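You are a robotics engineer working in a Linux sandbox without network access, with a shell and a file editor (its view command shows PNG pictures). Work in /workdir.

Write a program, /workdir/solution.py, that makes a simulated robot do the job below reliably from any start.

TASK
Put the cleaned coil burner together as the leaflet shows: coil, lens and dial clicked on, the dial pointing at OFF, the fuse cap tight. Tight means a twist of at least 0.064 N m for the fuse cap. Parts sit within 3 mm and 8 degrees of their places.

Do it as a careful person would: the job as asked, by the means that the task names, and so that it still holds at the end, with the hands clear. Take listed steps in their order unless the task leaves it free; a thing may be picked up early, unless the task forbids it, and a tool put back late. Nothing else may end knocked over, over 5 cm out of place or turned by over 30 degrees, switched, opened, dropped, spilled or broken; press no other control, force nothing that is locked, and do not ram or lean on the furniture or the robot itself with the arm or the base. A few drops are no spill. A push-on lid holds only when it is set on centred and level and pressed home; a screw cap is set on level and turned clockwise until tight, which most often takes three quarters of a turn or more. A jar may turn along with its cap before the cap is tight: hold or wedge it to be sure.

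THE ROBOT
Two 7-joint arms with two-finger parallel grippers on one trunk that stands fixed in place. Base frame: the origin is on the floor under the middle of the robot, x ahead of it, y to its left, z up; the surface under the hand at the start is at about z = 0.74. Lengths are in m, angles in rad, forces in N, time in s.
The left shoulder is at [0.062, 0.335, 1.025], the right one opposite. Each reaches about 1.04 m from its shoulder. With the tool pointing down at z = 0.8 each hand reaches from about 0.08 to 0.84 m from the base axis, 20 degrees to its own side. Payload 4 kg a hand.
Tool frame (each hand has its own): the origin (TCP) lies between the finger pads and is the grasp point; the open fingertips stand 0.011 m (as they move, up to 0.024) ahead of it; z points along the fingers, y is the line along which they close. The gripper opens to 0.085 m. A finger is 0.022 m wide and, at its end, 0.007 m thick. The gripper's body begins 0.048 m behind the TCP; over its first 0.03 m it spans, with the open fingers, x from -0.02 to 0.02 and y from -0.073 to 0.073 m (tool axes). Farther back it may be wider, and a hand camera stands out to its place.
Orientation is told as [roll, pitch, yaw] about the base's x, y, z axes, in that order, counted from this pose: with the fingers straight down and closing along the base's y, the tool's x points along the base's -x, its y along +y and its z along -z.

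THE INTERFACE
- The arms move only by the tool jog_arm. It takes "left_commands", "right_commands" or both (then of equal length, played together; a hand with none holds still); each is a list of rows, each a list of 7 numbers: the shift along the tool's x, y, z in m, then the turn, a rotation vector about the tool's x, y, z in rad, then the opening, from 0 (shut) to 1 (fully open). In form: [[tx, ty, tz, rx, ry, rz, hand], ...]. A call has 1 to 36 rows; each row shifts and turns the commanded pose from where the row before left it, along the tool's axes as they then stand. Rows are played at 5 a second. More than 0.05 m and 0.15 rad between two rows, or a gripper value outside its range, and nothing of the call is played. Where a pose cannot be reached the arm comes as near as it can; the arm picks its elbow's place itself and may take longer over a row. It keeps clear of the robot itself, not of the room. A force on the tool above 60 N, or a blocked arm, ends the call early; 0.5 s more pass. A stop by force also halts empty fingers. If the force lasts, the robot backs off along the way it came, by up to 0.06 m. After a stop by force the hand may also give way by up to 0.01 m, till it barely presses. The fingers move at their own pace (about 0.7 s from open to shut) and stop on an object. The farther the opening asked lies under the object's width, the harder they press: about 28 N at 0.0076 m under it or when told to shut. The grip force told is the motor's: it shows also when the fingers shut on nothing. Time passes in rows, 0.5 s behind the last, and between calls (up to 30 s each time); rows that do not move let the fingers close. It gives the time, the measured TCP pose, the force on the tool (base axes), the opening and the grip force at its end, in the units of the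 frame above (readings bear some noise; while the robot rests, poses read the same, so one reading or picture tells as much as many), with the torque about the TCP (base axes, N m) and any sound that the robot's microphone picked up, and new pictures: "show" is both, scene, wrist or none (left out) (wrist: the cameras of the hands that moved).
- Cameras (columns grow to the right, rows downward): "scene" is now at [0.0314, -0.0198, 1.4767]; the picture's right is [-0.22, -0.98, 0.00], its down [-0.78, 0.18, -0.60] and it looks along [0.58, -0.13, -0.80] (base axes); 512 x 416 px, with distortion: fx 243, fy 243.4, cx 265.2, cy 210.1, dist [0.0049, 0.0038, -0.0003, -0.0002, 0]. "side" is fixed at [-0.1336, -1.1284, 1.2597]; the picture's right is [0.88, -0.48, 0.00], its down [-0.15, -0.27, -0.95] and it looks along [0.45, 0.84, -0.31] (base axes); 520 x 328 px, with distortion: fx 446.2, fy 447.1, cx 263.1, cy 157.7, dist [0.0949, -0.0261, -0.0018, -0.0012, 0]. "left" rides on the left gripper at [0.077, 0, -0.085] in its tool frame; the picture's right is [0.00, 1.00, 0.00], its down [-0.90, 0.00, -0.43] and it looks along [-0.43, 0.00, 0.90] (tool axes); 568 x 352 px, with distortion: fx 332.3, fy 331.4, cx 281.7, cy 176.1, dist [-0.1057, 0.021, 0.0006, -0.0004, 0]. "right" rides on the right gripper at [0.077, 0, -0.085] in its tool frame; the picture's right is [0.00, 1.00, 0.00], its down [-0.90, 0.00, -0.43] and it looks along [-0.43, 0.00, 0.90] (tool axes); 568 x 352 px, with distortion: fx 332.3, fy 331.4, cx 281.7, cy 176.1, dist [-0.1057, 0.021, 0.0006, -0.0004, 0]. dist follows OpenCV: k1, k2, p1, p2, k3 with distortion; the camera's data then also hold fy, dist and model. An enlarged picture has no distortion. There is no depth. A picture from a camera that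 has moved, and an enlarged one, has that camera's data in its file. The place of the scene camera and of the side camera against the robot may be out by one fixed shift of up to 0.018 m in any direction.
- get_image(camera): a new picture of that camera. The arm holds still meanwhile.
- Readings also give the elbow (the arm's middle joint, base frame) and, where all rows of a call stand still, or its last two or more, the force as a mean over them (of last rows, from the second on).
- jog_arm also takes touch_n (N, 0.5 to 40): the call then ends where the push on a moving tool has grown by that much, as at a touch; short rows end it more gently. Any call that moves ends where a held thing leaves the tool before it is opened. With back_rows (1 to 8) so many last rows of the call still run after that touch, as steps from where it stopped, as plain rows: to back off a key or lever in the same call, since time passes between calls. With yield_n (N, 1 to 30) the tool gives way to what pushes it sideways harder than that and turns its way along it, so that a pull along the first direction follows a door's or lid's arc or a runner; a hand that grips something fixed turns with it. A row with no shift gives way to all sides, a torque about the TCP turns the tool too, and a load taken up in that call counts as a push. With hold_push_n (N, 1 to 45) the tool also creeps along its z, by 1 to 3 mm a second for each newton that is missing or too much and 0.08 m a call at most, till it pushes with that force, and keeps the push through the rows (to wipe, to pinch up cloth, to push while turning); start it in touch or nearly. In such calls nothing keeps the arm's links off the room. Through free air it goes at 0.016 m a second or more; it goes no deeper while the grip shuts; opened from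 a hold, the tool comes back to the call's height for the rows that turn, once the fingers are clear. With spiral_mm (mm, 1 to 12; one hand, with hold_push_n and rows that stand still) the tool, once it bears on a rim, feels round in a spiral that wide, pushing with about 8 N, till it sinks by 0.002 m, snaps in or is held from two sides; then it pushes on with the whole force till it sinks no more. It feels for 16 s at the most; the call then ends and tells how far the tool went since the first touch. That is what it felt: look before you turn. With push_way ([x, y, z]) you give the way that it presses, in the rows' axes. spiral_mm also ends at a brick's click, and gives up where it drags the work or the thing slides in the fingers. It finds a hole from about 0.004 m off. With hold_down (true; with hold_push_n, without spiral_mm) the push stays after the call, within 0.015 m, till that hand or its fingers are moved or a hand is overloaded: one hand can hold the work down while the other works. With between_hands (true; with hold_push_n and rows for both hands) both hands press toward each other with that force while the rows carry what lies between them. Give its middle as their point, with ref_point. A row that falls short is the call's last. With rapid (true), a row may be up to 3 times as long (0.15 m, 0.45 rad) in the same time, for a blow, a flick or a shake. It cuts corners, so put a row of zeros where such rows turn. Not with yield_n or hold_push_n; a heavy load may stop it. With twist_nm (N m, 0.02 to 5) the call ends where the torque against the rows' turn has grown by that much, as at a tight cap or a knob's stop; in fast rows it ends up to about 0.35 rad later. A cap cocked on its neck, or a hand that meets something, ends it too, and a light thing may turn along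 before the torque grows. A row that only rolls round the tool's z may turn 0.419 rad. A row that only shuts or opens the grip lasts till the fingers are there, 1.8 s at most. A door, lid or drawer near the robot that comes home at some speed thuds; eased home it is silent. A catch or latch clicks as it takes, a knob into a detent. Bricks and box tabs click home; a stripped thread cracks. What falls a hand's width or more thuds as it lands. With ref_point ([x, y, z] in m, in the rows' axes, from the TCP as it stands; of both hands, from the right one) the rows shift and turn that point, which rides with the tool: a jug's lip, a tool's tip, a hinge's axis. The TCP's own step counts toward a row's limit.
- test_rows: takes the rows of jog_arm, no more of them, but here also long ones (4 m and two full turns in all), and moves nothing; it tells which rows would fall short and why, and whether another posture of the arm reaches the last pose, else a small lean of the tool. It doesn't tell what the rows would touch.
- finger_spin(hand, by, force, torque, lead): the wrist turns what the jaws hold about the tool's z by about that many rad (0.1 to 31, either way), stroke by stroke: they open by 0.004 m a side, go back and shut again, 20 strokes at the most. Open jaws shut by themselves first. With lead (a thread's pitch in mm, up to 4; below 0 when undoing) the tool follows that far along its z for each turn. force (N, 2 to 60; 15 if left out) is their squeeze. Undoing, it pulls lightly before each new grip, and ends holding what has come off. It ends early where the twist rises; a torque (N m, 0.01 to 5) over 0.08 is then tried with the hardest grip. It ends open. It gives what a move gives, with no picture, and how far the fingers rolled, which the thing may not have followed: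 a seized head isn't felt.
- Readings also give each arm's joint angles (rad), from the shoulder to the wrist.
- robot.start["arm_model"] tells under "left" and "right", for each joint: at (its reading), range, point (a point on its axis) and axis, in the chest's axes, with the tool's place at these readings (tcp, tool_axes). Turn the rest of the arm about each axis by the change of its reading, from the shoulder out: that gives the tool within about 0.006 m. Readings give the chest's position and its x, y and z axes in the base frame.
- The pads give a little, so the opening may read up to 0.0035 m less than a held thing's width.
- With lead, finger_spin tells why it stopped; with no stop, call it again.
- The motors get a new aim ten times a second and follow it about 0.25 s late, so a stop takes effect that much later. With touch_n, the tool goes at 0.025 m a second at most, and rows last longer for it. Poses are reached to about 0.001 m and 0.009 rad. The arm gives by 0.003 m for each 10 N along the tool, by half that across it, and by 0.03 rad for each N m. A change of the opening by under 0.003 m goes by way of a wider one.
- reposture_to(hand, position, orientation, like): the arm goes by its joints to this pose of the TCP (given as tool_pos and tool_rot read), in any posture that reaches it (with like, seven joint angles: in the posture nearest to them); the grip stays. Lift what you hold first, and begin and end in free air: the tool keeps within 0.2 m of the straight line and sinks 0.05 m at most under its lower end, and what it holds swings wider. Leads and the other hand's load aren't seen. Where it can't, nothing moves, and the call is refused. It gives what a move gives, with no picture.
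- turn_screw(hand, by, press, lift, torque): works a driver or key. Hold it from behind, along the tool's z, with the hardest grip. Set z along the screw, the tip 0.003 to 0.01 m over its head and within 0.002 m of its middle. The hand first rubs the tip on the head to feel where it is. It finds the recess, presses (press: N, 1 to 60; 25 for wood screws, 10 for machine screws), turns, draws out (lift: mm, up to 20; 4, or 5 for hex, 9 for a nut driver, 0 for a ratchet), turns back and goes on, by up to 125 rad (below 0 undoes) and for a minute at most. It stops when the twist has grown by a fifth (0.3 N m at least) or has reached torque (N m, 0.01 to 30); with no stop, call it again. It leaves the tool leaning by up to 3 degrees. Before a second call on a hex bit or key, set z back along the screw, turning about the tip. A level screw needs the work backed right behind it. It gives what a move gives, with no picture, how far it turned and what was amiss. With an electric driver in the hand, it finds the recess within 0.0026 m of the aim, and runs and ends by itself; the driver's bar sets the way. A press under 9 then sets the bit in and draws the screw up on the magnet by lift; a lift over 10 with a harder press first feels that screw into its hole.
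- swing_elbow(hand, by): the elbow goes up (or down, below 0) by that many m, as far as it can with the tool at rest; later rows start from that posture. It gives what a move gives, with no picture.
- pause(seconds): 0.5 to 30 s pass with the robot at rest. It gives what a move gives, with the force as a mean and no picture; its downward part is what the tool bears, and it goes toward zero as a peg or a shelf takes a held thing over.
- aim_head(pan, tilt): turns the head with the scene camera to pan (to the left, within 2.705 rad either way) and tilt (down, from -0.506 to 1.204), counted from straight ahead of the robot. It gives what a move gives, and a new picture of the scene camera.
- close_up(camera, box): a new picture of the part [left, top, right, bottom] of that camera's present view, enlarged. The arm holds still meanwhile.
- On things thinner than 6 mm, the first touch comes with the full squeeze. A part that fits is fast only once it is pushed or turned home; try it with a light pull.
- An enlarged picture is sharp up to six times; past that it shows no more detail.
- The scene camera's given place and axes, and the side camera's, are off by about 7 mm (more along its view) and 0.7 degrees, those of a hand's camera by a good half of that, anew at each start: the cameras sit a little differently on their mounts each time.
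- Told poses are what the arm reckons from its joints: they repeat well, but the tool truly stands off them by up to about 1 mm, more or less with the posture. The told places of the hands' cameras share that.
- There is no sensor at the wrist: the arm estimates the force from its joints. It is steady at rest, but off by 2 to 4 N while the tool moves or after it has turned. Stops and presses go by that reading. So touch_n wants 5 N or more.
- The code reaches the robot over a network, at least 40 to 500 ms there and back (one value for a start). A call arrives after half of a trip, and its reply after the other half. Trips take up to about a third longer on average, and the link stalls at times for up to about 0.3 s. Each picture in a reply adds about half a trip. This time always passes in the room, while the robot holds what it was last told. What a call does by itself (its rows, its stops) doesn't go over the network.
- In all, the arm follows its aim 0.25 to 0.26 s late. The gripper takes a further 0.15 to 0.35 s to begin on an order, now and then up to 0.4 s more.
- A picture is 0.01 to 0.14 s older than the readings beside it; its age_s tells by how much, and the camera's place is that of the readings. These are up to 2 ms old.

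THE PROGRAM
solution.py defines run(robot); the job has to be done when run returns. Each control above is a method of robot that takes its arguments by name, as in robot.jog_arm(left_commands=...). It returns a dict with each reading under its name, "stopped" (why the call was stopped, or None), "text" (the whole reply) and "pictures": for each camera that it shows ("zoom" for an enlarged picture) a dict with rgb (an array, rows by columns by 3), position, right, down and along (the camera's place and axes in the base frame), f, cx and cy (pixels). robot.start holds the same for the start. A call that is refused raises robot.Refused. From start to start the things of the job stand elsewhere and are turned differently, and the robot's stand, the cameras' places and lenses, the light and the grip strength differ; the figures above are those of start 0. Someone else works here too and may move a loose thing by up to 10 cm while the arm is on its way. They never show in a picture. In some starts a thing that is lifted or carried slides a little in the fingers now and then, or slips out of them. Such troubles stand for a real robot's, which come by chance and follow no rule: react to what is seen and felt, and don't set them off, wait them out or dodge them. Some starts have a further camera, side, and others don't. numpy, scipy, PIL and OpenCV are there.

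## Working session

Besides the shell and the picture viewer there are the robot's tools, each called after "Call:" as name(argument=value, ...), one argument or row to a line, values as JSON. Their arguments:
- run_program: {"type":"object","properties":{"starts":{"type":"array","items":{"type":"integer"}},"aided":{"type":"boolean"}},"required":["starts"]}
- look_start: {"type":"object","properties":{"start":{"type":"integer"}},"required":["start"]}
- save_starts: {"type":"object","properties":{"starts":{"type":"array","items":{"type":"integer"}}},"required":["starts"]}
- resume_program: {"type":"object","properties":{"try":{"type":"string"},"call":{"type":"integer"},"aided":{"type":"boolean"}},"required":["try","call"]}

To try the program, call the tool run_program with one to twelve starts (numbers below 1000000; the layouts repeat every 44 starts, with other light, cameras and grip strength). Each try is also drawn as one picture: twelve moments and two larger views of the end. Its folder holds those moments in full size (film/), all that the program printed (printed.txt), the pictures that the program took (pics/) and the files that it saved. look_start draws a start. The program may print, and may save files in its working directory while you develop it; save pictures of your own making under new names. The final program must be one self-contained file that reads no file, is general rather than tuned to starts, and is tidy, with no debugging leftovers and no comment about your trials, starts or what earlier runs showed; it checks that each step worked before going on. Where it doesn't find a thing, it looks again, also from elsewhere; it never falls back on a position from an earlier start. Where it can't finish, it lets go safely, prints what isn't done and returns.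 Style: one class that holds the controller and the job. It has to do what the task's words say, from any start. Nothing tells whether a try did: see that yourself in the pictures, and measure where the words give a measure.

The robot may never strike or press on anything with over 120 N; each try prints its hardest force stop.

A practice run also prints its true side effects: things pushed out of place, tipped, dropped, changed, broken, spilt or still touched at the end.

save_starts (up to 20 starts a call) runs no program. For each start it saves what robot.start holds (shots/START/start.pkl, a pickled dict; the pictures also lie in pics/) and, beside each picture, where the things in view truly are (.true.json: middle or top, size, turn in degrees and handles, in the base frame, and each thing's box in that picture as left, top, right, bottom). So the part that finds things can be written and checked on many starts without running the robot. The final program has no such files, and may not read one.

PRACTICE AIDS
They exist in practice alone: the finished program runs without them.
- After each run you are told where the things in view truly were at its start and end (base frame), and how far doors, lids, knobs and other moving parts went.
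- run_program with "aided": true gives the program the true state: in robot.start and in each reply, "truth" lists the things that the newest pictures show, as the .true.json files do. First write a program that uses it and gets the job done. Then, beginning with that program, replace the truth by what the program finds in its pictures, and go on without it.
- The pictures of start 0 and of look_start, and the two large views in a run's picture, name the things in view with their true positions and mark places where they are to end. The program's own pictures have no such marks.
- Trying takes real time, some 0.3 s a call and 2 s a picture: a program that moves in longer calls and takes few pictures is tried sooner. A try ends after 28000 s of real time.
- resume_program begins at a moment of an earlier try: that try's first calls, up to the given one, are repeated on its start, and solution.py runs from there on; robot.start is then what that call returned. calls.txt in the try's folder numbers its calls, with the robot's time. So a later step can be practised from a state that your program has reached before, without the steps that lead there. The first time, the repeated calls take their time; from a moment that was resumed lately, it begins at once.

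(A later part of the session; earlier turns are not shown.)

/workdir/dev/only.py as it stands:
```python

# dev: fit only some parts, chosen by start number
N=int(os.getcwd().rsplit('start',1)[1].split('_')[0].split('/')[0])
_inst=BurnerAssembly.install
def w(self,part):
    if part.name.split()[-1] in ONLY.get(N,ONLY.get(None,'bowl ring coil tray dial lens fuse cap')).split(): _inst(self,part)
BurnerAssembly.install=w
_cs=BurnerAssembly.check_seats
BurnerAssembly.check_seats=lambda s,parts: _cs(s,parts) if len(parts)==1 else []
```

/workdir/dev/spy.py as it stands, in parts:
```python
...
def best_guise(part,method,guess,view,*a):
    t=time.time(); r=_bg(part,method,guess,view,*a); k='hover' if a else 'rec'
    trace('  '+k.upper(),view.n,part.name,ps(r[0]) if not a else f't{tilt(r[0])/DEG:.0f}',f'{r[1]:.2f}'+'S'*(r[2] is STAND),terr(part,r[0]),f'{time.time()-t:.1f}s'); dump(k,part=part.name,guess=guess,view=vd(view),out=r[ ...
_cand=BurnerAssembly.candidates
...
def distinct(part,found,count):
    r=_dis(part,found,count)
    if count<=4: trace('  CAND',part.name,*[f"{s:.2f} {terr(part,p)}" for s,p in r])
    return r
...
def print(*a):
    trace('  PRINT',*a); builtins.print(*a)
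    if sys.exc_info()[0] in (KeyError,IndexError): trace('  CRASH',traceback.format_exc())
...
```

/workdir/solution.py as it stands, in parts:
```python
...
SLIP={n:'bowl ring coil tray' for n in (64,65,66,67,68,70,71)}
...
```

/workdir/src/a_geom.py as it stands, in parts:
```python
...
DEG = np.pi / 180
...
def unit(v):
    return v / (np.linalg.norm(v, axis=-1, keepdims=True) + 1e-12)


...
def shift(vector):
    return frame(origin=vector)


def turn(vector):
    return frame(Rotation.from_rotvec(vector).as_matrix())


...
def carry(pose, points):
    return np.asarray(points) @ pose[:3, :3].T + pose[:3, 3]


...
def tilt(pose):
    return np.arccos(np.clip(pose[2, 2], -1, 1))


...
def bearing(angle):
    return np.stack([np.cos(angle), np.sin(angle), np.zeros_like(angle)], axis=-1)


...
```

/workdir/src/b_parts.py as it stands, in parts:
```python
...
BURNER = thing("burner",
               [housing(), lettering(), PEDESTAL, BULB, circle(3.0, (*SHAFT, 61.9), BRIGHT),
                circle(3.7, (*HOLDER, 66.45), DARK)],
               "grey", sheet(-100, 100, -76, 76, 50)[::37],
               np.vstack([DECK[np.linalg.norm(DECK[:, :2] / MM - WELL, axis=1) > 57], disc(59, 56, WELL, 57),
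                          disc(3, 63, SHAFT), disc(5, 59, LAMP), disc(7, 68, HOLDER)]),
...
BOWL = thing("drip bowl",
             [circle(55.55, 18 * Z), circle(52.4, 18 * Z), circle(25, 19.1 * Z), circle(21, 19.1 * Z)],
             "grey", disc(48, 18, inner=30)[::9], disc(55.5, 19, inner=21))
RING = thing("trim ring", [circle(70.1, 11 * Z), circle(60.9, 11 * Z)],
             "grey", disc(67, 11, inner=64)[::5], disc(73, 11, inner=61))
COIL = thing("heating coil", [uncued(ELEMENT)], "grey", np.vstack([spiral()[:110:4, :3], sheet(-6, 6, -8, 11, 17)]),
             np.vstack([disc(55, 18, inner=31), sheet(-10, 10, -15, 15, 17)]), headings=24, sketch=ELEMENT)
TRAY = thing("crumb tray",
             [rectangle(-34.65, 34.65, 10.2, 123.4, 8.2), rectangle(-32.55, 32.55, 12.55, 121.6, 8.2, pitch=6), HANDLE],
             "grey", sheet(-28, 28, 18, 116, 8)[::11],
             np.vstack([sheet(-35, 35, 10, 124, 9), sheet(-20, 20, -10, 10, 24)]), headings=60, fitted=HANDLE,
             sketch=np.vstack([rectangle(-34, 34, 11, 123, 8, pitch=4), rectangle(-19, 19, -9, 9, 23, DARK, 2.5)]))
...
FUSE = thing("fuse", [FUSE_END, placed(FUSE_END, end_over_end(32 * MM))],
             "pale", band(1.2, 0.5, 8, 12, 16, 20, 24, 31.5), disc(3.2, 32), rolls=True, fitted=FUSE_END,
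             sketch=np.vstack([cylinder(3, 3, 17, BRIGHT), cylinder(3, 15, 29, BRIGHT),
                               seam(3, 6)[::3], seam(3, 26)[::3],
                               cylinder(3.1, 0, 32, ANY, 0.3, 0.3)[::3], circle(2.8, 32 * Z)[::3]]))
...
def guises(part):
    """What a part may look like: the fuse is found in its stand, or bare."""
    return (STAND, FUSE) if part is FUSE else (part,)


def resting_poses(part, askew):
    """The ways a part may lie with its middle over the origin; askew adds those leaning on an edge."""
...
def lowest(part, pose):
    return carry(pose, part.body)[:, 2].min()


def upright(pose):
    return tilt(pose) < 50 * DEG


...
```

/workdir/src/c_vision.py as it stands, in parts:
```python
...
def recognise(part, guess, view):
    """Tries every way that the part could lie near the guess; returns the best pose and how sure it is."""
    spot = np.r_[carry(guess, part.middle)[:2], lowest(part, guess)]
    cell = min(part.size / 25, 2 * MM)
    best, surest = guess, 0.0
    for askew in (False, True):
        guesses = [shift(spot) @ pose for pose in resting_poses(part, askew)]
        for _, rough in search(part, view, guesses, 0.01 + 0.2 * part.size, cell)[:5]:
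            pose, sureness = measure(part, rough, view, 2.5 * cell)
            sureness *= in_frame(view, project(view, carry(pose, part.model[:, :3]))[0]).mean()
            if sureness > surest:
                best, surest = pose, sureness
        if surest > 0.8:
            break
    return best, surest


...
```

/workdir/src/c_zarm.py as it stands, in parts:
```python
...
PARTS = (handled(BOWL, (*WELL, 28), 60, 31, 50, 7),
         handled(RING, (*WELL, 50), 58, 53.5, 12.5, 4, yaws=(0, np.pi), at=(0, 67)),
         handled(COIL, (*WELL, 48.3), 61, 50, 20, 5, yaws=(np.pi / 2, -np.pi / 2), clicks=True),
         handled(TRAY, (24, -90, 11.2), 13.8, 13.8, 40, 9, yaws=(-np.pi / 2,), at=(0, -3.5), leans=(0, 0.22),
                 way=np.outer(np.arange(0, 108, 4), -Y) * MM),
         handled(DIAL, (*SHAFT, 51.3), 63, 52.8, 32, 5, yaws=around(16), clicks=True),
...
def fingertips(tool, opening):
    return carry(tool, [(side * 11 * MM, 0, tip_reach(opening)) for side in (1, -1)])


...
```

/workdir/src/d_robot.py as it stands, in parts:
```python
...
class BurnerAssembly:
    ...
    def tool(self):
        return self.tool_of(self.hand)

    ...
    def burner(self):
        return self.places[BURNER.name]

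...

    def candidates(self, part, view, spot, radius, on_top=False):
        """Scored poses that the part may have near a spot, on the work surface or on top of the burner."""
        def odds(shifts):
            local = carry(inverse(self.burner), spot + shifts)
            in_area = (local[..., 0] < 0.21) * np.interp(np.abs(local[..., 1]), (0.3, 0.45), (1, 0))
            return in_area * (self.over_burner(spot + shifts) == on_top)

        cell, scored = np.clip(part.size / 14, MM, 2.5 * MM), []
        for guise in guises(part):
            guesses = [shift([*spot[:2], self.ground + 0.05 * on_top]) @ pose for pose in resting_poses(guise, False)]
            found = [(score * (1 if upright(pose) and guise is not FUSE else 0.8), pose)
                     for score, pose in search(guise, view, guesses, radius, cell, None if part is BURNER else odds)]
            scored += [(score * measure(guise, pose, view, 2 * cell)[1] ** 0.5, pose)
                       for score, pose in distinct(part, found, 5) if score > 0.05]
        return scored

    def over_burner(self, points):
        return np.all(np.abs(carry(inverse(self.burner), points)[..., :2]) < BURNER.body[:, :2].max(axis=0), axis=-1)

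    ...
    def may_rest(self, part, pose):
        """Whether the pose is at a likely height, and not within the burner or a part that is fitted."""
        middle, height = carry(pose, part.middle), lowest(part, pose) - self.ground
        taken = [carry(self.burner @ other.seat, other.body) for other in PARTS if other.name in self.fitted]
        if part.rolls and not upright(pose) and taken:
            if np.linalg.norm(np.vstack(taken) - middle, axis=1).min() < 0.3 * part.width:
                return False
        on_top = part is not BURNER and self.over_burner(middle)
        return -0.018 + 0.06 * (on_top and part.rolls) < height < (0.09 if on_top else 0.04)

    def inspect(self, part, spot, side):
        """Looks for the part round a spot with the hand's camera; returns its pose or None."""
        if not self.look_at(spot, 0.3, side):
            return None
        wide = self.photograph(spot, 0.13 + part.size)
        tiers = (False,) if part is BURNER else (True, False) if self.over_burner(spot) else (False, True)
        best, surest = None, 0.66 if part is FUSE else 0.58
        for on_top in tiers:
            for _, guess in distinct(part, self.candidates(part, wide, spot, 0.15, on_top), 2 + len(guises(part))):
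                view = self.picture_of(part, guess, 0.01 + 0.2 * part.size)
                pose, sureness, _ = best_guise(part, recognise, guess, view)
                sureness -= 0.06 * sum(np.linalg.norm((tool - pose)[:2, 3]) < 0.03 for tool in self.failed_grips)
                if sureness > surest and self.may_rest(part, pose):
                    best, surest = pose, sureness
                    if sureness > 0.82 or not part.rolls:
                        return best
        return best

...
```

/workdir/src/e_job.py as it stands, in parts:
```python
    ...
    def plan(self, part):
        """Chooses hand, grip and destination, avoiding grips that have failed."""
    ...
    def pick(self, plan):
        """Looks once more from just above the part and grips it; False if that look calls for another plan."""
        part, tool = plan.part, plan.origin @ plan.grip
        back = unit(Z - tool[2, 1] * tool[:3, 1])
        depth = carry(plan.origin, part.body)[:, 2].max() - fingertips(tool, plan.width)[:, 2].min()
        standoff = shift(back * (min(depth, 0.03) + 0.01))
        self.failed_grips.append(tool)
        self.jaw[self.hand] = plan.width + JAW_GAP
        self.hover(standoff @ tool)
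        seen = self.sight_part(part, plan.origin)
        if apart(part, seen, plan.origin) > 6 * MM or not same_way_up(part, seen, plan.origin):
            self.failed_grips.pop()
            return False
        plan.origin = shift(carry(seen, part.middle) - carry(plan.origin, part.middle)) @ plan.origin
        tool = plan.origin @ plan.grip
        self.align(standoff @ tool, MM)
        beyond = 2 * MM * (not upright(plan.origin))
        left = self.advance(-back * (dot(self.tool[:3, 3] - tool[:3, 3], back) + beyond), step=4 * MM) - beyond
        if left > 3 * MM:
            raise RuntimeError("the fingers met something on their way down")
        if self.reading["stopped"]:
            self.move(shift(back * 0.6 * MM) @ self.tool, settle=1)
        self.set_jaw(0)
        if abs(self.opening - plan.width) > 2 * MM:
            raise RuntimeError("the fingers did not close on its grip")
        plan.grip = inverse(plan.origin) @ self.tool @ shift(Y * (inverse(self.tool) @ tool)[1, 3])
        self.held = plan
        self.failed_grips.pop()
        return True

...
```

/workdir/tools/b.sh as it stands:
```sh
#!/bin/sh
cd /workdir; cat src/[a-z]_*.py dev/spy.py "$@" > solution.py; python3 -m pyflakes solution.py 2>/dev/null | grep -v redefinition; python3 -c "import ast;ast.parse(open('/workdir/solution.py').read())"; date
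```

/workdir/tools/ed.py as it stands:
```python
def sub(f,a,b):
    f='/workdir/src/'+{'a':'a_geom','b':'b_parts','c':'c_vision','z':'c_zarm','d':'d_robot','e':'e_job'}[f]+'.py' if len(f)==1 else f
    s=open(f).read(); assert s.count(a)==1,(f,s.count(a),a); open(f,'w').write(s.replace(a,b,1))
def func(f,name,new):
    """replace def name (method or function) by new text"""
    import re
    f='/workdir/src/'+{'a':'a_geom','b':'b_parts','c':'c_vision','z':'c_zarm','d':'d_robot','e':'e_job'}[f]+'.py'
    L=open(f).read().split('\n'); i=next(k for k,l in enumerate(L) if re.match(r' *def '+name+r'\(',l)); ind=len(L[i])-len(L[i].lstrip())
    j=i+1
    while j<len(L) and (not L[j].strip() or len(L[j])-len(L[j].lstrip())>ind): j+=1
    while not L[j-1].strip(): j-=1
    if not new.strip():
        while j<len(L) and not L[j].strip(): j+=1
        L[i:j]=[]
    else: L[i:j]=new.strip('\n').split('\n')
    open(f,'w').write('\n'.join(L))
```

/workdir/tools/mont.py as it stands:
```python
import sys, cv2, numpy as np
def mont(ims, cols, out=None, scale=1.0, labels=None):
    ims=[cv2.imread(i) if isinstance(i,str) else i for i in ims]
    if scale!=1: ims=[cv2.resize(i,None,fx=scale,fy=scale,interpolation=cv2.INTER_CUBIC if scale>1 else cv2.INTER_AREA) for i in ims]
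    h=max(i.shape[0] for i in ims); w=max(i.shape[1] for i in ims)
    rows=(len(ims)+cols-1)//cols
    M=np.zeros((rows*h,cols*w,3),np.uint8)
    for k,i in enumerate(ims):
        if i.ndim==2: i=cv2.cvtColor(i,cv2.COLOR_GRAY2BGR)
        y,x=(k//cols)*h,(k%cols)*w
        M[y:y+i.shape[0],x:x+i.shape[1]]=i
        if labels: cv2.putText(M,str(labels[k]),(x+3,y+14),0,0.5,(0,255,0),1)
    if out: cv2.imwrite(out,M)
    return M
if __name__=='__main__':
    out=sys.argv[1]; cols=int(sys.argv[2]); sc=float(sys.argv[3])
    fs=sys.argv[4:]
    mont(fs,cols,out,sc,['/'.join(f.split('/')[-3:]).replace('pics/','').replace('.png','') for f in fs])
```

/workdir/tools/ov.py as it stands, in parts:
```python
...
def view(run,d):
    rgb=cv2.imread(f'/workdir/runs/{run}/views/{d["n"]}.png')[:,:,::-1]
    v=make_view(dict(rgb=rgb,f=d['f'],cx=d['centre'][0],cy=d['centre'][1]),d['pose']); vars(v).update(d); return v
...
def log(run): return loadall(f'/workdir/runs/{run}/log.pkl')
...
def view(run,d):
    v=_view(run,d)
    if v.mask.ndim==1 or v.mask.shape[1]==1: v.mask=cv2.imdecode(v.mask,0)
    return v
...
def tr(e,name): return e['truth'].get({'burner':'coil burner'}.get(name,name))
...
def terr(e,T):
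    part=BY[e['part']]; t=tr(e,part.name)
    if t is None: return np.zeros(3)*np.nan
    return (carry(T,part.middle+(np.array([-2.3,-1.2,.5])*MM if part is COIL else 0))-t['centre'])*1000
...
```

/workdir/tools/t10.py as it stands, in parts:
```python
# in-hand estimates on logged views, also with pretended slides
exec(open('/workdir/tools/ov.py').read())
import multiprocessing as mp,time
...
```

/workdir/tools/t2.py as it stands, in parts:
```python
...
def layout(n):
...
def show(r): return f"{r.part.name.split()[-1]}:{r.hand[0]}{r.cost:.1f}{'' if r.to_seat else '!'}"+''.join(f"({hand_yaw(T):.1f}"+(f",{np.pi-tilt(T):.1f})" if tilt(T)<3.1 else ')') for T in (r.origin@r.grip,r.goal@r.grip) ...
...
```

View /workdir/v/a.png

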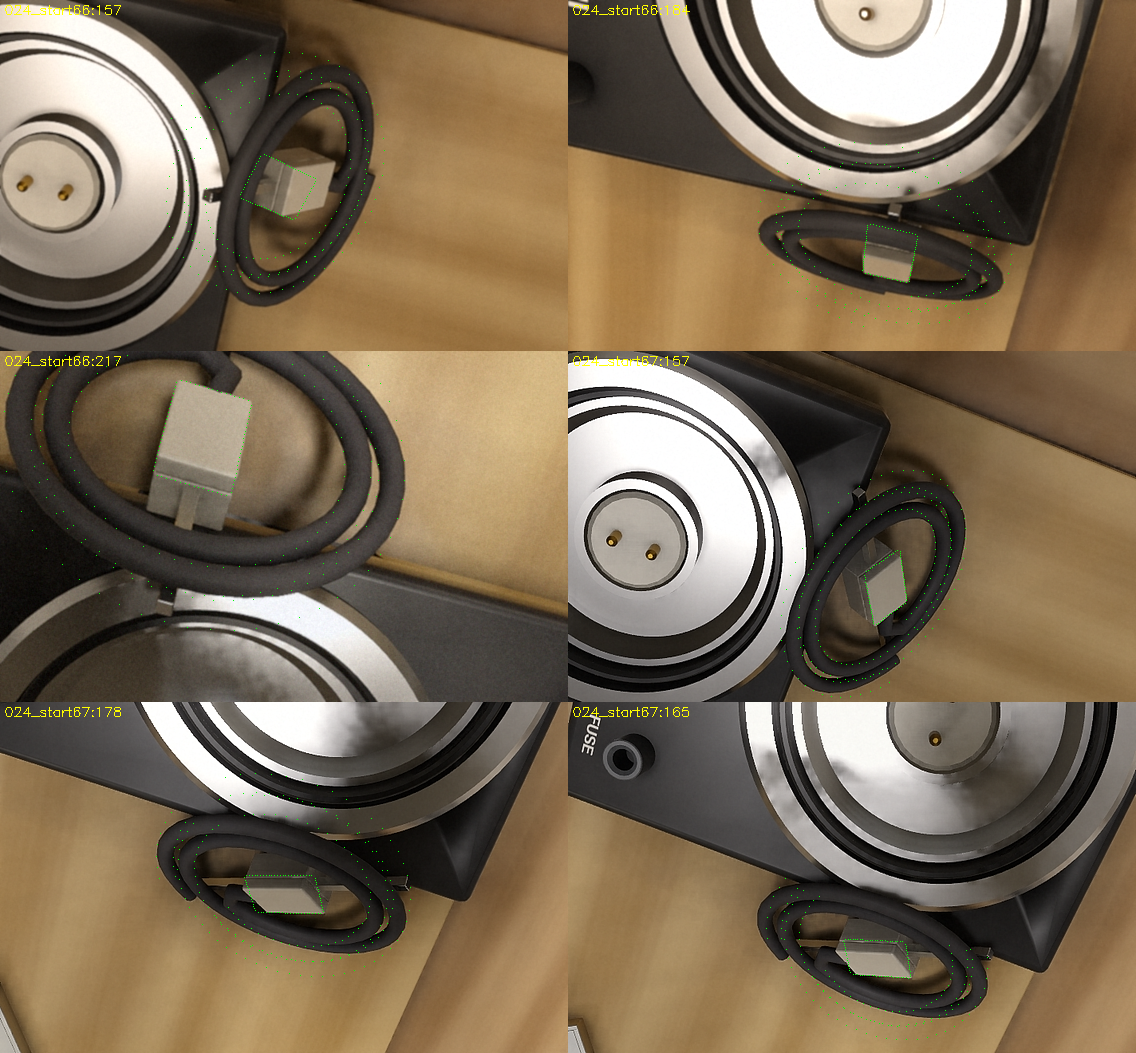

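```bash
cd /workdir && cp -r src src_bak_024 && cat > /tmp/e1.py <<'EOF'
exec(open('/workdir/tools/ed.py').read())
func('b','resting_poses','''def resting_poses(part, leans):
    """The ways a part may lie with its middle over the origin, if it leans on an edge by one of these angles."""
    poses = [turn(bearing(way) * lean) @ turn(Z * angle)
             for lean in leans for way in around(8 if lean else 1) for angle in around(part.headings)]
    if part.rolls:
        poses += [turn(bearing(way / 2) * np.pi / 2) for way in around(16)]
    return [shift(-np.r_[carry(pose, part.middle)[:2], lowest(part, pose)]) @ pose for pose in poses]
''')
sub('b','return tilt(pose) < 50 * DEG','return tilt(pose) < 68 * DEG')
sub('c','''    for askew in (False, True):
        guesses = [shift(spot) @ pose for pose in resting_poses(part, askew)]''','''    for leans in ((0,), (0, 0.5)) if part.rolls else ((0,), (0.22, 0.45), (0.7, 0.95)):
        guesses = [shift(spot) @ pose for pose in resting_poses(part, leans)]''')
sub('d','''    def candidates(self, part, view, spot, radius, on_top=False):''','''    def candidates(self, part, view, spot, radius, on_top=False, lean=0):''')
sub('d','''            guesses = [shift([*spot[:2], self.ground + 0.05 * on_top]) @ pose for pose in resting_poses(guise, False)]''','''            guesses = [shift([*spot[:2], self.ground + 0.05 * on_top]) @ pose for pose in resting_poses(guise, [lean])]''')
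sub('d','''        tiers = (False,) if part is BURNER else (True, False) if self.over_burner(spot) else (False, True)
        best, surest = None, 0.66 if part is FUSE else 0.58
        for on_top in tiers:
            for _, guess in distinct(part, self.candidates(part, wide, spot, 0.15, on_top), 2 + len(guises(part))):''','''        tiers = (False,) if part is BURNER else (True, False) if self.over_burner(spot) else (False, True)
        ways_to_rest = [(on_top, 0) for on_top in tiers] + [(False, 0.8)] * (part is not BURNER and not part.rolls)
        best, surest = None, 0.66 if part is FUSE else 0.58
        for way in ways_to_rest:
            for _, guess in distinct(part, self.candidates(part, wide, spot, 0.15, *way), 2 + len(guises(part))):''')
EOF
python3 /tmp/e1.py && cat > tools/t11.py <<'EOF'
exec(open('/workdir/tools/ov.py').read())
import time
class A(BurnerAssembly):
    def __init__(s): pass
for run in sys.argv[1:]:
    done=set(); k=0
    for e in log(run):
        if e['part']!='heating coil' or tr(e,'heating coil')['tilt']<30: continue
        p=COIL
        if e['kind']=='cand' and 'tool' in e['view'] and e['view']['n'] not in done:
            done.add(e['view']['n']); v=view(run,e['view']); a=A(); a.places=e['places']; a.fitted=[]
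            if np.abs(np.subtract(tr(e,p.name)['centre'],e['spot'])[:2]).max()>.14: continue
            t=time.time(); c=distinct(p,a.candidates(p,v,e['spot'],e['radius'],False,.8),3)
            print(run,v.n,'cand',[(round(s,2),terr(e,T)) for s,T in c],f'{time.time()-t:.1f}s')
        if e['kind']=='rec':
            k+=1
            if k>22: continue
            v=view(run,e['view']); t=time.time(); T,s=recognise(p,e['guess'],v)
            print(run,v.n,terr(e,e['guess']),f'{s:.2f}',terr(e,T),round(tilt(T)/DEG),f'{time.time()-t:.1f}s')
EOF
export OMP_NUM_THREADS=1; python3 tools/t11.py 024_start66 > /tmp/a.txt & OMP_NUM_THREADS=1 python3 tools/t11.py 024_start67 > /tmp/b.txt; wait; cat /tmp/a.txt /tmp/b.txt | cut -c5-
```

```text
start66 156 cand [(0.42, array([-0.5 ,  4.39,  0.9 ])), (0.17, array([34.41, 14.93,  1.88])), (0.16, array([-26.06,  13.87,   2.18]))] 2.0s
start66 157 [-10.67   3.84 -35.24] 0.73 [-1.44  1.2   0.4 ] 54 4.8s
start66 158 [ 13.23  12.84 -35.24] 0.69 [-1.47  1.1   0.5 ] 54 5.1s
start66 159 [-150.36  140.24  -35.24] 0.49 [-134.32  121.99    9.97] 53 3.9s
start66 160 [-11.77  85.34  14.76] 0.40 [ 0.16 83.32 55.15] 41 4.4s
start66 161 [-33.06 107.75  14.76] 0.33 [-1.43 83.07 53.33] 45 4.3s
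start66 162 [  3.75 112.67  14.76] 0.32 [-3.09 93.38 22.15] 0 4.4s
start66 164 cand [(0.32, array([-2.76,  3.95,  0.46])), (0.13, array([ 155.42, -127.66,    1.25])), (0.12, array([-27.42,  16.75,   1.4 ]))] 1.5s
start66 165 [  0.83 -10.06 -35.24] 0.71 [-2.05  0.44 -0.44] 54 4.4s
start66 166 [  3.94  16.9  -35.24] 0.74 [-2.02  0.45 -0.56] 54 4.3s
start66 167 [-21.22  90.73  14.76] 0.26 [-18.95  91.98  40.45] 10 4.3s
start66 168 [ 4.56 40.92 14.76] 0.36 [ 0.97 15.91 41.05] 90 4.4s
start66 169 [-4.08 69.83 14.76] 0.29 [-21.98  74.09  40.85] 37 4.4s
start66 181 cand [(0.33, array([-1.36,  2.91,  0.07])), (0.12, array([163.39,  97.35,   1.74])), (0.12, array([160.61, 125.3 ,   2.18]))] 1.5s
start66 182 [ -3.2  -13.2  -35.24] 0.67 [-1.77  0.56  0.07] 54 4.4s
start66 183 [  7.41  13.75 -35.24] 0.66 [-1.75  0.53  0.05] 54 4.3s
start66 184 [-17.75  12.59 -35.24] 0.66 [-2.03  0.16 -1.14] 54 3.3s
start66 185 [-14.53  91.22  14.76] 0.27 [-15.44  93.42  37.92] 14 3.3s
start66 186 [27.97 53.72 14.76] 0.31 [13.06 58.79 50.3 ] 90 3.9s
start66 187 [ 3.03 40.28 14.76] 0.31 [ 1.23 24.79 51.89] 90 3.3s
start66 190 [-331.8  -196.7   -35.24] 0.23 [-330.9  -194.57  -35.31] 6 3.7s
start66 191 [-238.94 -173.03  -35.24] 0.21 [-218.57 -181.08    8.78] 54 3.4s
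start66 192 [-257.03 -136.28  -35.24] 0.23 [-267.68 -121.94   17.39] 60 3.4s
start66 199 [118.59 227.75 -35.24] 0.27 [115.99 234.52 -15.58] 20 3.2s
start66 200 [112.89 301.91 -35.24] 0.27 [104.32 295.92  -6.57] 36 3.5s
start66 211 cand [(0.27, array([ 3.63, -1.9 ,  0.46])), (0.16, array([-20.65,  16.12,   1.4 ])), (0.14, array([121.5 , 204.5 ,   1.25]))] 1.1s
start66 228 cand [(0.31, array([-1.22, -4.51,  0.9 ])), (0.16, array([-29.2 ,   3.19,   2.18])), (0.14, array([-143.21, -208.29,    1.4 ]))] 1.1s
start67 152 cand [(0.45, array([ 4.  ,  4.91, 16.19])), (0.15, array([33.81,  1.7 , 15.63])), (0.14, array([-33.71,  20.03,  14.35]))] 1.8s
start67 153 [-2.6  91.93 28.65] 0.39 [ 9.84 91.73 70.38] 0 4.4s
start67 154 [ -0.1  121.93  28.65] 0.33 [ 8.94 94.9  70.38] 0 5.0s
start67 155 [-27.41  88.92  28.65] 0.26 [-2.15 92.37 51.52] 0 5.5s
start67 156 [ -8.02  -0.79 -21.35] 0.76 [-1.28 -0.18  1.03] 45 4.8s
start67 157 [ 12.4   11.93 -21.35] 0.75 [-1.29 -0.28  0.99] 45 5.0s
start67 159 cand [(0.41, array([-3.76,  6.98, 15.77])), (0.17, array([-21.88,  17.93,  16.08])), (0.16, array([-122.37, -108.98,   16.99]))] 1.8s
start67 160 [-15.   106.53  28.65] 0.39 [-14.9  101.42  66.11] 12 4.9s
start67 161 [-18.23  71.7   28.65] 0.33 [-14.25 100.26  69.68] 0 4.4s
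start67 162 [ 12.31 109.54  28.65] 0.35 [-14.01 104.86  69.78] 0 4.6s
start67 163 [  1.51  -9.38 -21.35] 0.70 [-0.33 -0.75  1.08] 45 4.7s
start67 164 [ 14.9   16.93 -21.35] 0.41 [  6.54  15.5  -21.35] 0 4.7s
start67 165 [-16.86  16.76 -21.35] 0.70 [-0.32 -0.84  0.98] 45 4.7s
start67 177 cand [(0.41, array([-1.92,  6.15, 15.77])), (0.17, array([-24.38,  19.23,  14.35])), (0.15, array([27.57, 17.5 , 16.99]))] 1.7s
start67 178 [  0.81 -10.11 -21.35] 0.42 [ 2.3   5.11 18.92] 45 4.8s
start67 179 [-138.11 -131.81  -21.35] 0.22 [-126.43 -111.7     3.13] 25 5.0s
start67 180 [-15.89  96.31  28.65] 0.34 [-11.37  98.11  56.65] 11 4.7s
start67 181 [-22.11  70.91  28.65] 0.33 [-11.41  98.14  56.77] 11 3.9s
start67 182 [13.2  89.8  28.65] 0.27 [-11.72  96.12  51.5 ] 0 3.3s
start67 184 cand [(0.38, array([-1.84,  8.7 , 15.77])), (0.16, array([-22.68,  17.22,  16.08])), (0.14, array([-113.27, -103.81,   16.19]))] 1.1s
start67 185 [  1.25 -12.09 -21.35] 0.75 [-0.66 -0.69  0.8 ] 45 3.3s
start67 186 [ -8.3   11.2  -21.35] 0.49 [ 1.66  4.93 11.56] 45 4.0s
start67 187 [-111.41 -138.25  -21.35] 0.20 [-139.55 -158.25   12.67] 39 4.6s
start67 188 [-10.25  96.59  28.65] 0.34 [ -7.85 102.23  60.05] 0 4.5s
start67 189 [ 8.03 81.78 28.65] 0.33 [ -7.87 102.13  59.84] 0 3.0s
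start67 190 [-22.56  71.03  28.65] 0.30 [-1.64 85.7  62.68] 42 2.7s
start67 192 cand [(0.41, array([-4.52,  6.19, 15.77])), (0.15, array([-29.43,  19.26,  14.35])), (0.14, array([-121.28, -111.68,   14.23]))] 1.0s
start67 207 cand [(0.23, array([ 2.22, 14.91, 15.77])), (0.13, array([33.33, 10.01, 13.65])), (0.11, array([ 12.39, 196.81,  15.14]))] 1.1s
start67 219 cand [(0.36, array([ 2.1 , -3.91, 15.29])), (0.17, array([-23.78,  11.51,  17.05])), (0.14, array([ 32.08, -16.52,  14.23]))] 1.3s
```

```bash
cd /workdir && cat > /tmp/e2.py <<'EOF'
exec(open('/workdir/tools/ed.py').read())
sub('d','''        return -0.018 + 0.06 * (on_top and part.rolls) < height < (0.09 if on_top else 0.04)''','''        return (-0.018 + 0.06 * on_top if part.rolls else -0.028) < height < (0.09 if on_top else 0.04)''')
EOF
python3 /tmp/e2.py; cat > tools/t12.py <<'EOF'
# planner on parts that lean against the burner
__name__='x'
exec(open('/workdir/tools/t2.py').read())
for n in (0,3):
  for p,sides,leans in ((COIL,(-1,),(.6,.95)),(BOWL,(1,),(.6,.95)),(RING,(1,),(.4,.7)),(TRAY,(-1,),(.45,.8))):
    for side in sides:
      for lean in leans:
        out=[]
        for h in around(8 if p.headings>1 else 1):
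            a=A(); a.places=layout(n); a.fitted=[q.name for q in PARTS[:[q.name for q in PARTS].index(p.name)]]; a.hand='right' if side<0 else 'left'
            T=turn(-X*side*lean)@turn(Z*h); b=carry(T,p.body); b[:,2]-=b[:,2].min(); z=-lowest(p,T)
            low=b[b[:,2]<.05]; y=side*.08-(low[:,1].min() if side>0 else low[:,1].max())
            a.places[p.name]=a.burner@shift([.03,y,z-.008*(p is COIL)])@T
            try: out.append(show(a.plan(p)).split(':')[1])
            except RuntimeError: out.append('NONE')
        print(n,p.name,lean,*out)
EOF
OMP_NUM_THREADS=1 python3 tools/t12.py
```

```text
0 heating coil 0.6 r0.0(-1.6,0.6)(-1.6) r0.4(2.3,0.6)(1.6) r0.4(3.1,0.6)(1.6) r0.3(-2.3,0.6)(1.6) r0.1(-1.6,0.6)(1.6) r0.4(2.3,0.6)(-1.6) r0.4(-3.1,0.6)(-1.6) r0.2(-2.3,0.6)(-1.6)
0 heating coil 0.95 r0.5(-1.6,0.5)(-1.6,0.4) r1.2(2.1,0.8)(1.6,0.2) r1.1(3.1,1.0)(1.6,0.2) r1.1(-2.1,0.8)(1.6,0.2) r0.6(-1.6,0.5)(1.6,0.4) r1.2(2.1,0.8)(-1.6,0.2) r1.1(-3.1,1.0)(-1.6,0.2) r1.1(-2.1,0.8)(-1.6,0.2)
0 drip bowl 0.6 l0.4(1.6,0.6)(1.6)
0 drip bowl 0.95 l0.6(1.6,0.5)(-0.0,0.4)
0 trim ring 0.4 l0.1(1.6,0.4)(0.8)
0 trim ring 0.7 l0.4(1.6,0.5)(0.8,0.2)
0 crumb tray 0.45 r0.0(-1.6,0.4)(-1.6) r1.8!(2.3,0.4)(1.6) r1.0(-0.0,0.4)(-1.6) r0.5(0.8,0.4)(-1.6) r0.2(1.6,0.4)(-1.6) r0.3(2.3,0.4)(-1.6) r0.4(-3.1,0.4)(-1.6) r0.2(-2.3,0.4)(-1.6)
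0 crumb tray 0.8 r0.3(-1.6,0.8)(-1.6) r2.0!(2.2,0.7)(1.6,0.2) r2.2!(3.1,0.8)(1.6,0.2) r1.7(1.0,0.7)(-1.6,0.2) r0.1(1.6,0.8)(-1.6) r0.4(2.2,0.8)(-1.6) r0.6(-3.1,0.8)(-1.6) r0.7(-2.2,1.0)(-1.6,0.2)
3 heating coil 0.6 r0.0(-1.6,0.6)(-1.6) r0.4(2.3,0.6)(1.6) r0.4(3.1,0.6)(1.6) r0.3(-2.3,0.6)(1.6) r0.1(-1.6,0.6)(1.6) r0.4(2.3,0.6)(-1.6) r0.4(-3.1,0.6)(-1.6) r0.2(-2.3,0.6)(-1.6)
3 heating coil 0.95 r0.6(-1.6,0.7)(-1.6,0.2) r1.2(2.1,0.8)(1.6,0.2) r1.2(3.1,0.9)(1.6) r1.2(-2.1,0.8)(1.6,0.2) r0.6(-1.6,0.5)(1.6,0.4) r1.2(2.1,0.8)(-1.6,0.2) r1.1(-3.1,1.0)(-1.6,0.2) r1.1(-2.1,0.8)(-1.6,0.2)
3 drip bowl 0.6 l0.2(1.6,0.4)(1.2,0.2)
3 drip bowl 0.95 l0.5(1.6,0.5)(1.2,0.4)
3 trim ring 0.4 l0.1(1.6,0.4)(1.2)
3 trim ring 0.7 l0.4(1.6,0.5)(0.8,0.2)
3 crumb tray 0.45 r0.0(-1.6,0.4)(-1.6) r1.2(-0.8,0.4)(-1.6) r1.9!(3.1,0.4)(1.6) r0.5(0.8,0.4)(-1.6) r0.2(1.6,0.4)(-1.6) r0.3(2.3,0.4)(-1.6) r0.4(-3.1,0.4)(-1.6) r0.2(-2.3,0.4)(-1.6)
3 crumb tray 0.8 r0.2(-1.6,0.8)(-1.6) r2.1!(2.2,0.7)(1.6,0.2) r2.2!(3.1,0.8)(1.6,0.2) r1.7(1.0,0.7)(-1.6,0.2) r0.5(1.6,0.6)(-1.6,0.2) r0.4(2.2,0.8)(-1.6) r0.6(-3.1,0.8)(-1.6) r0.7(-2.2,1.0)(-1.6,0.2)
```

```bash
cd /workdir && cat > /tmp/e3.py <<'EOF'
exec(open('/workdir/tools/ed.py').read())
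sub('e','''        back = unit(Z - tool[2, 1] * tool[:3, 1])
        depth = carry(plan.origin, part.body)[:, 2].max() - fingertips(tool, plan.width)[:, 2].min()
''','''        back = plan.origin[:3, 2] if upright(plan.origin) else unit(Z - tool[2, 1] * tool[:3, 1])
        depth = (carry(plan.origin, part.body) @ back).max() - (fingertips(tool, plan.width) @ back).min()
''')
EOF
python3 /tmp/e3.py; cat > dev/cfg.py <<'EOF'
BIAS={}; SEED=1; SLIP={}
ONLY={66:'bowl ring coil',67:'bowl ring coil',68:'bowl ring coil tray',69:'bowl ring coil tray',70:'bowl ring coil tray',71:'bowl ring coil tray'}
DROP={66:{'coil':[(.047,-.09,.08,0)]},
      67:{'coil':[(.036,-.074,.08,0),(.02,-.085,.08,0)],'bowl':[(.02,.088,.08,0)]},
      68:{'ring':[(.02,.088,.08,0)],'coil':[(.0,-.10,.08,0)],'tray':[(.024,-.09,.08,0)]},
      69:{'bowl':[(.0,.10,.08,0)],'ring':[(.0,.10,.08,0)],'coil':[(-.02,-.082,.08,0)]},
      70:{'bowl':[(.04,.082,.08,0)],'coil':[(.06,-.11,.08,0)],'tray':[(.024,-.11,.08,0)]}}
EOF
tools/b.sh dev/cfg.py dev/only.py dev/drop.py
```

```text
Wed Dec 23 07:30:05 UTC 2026
```

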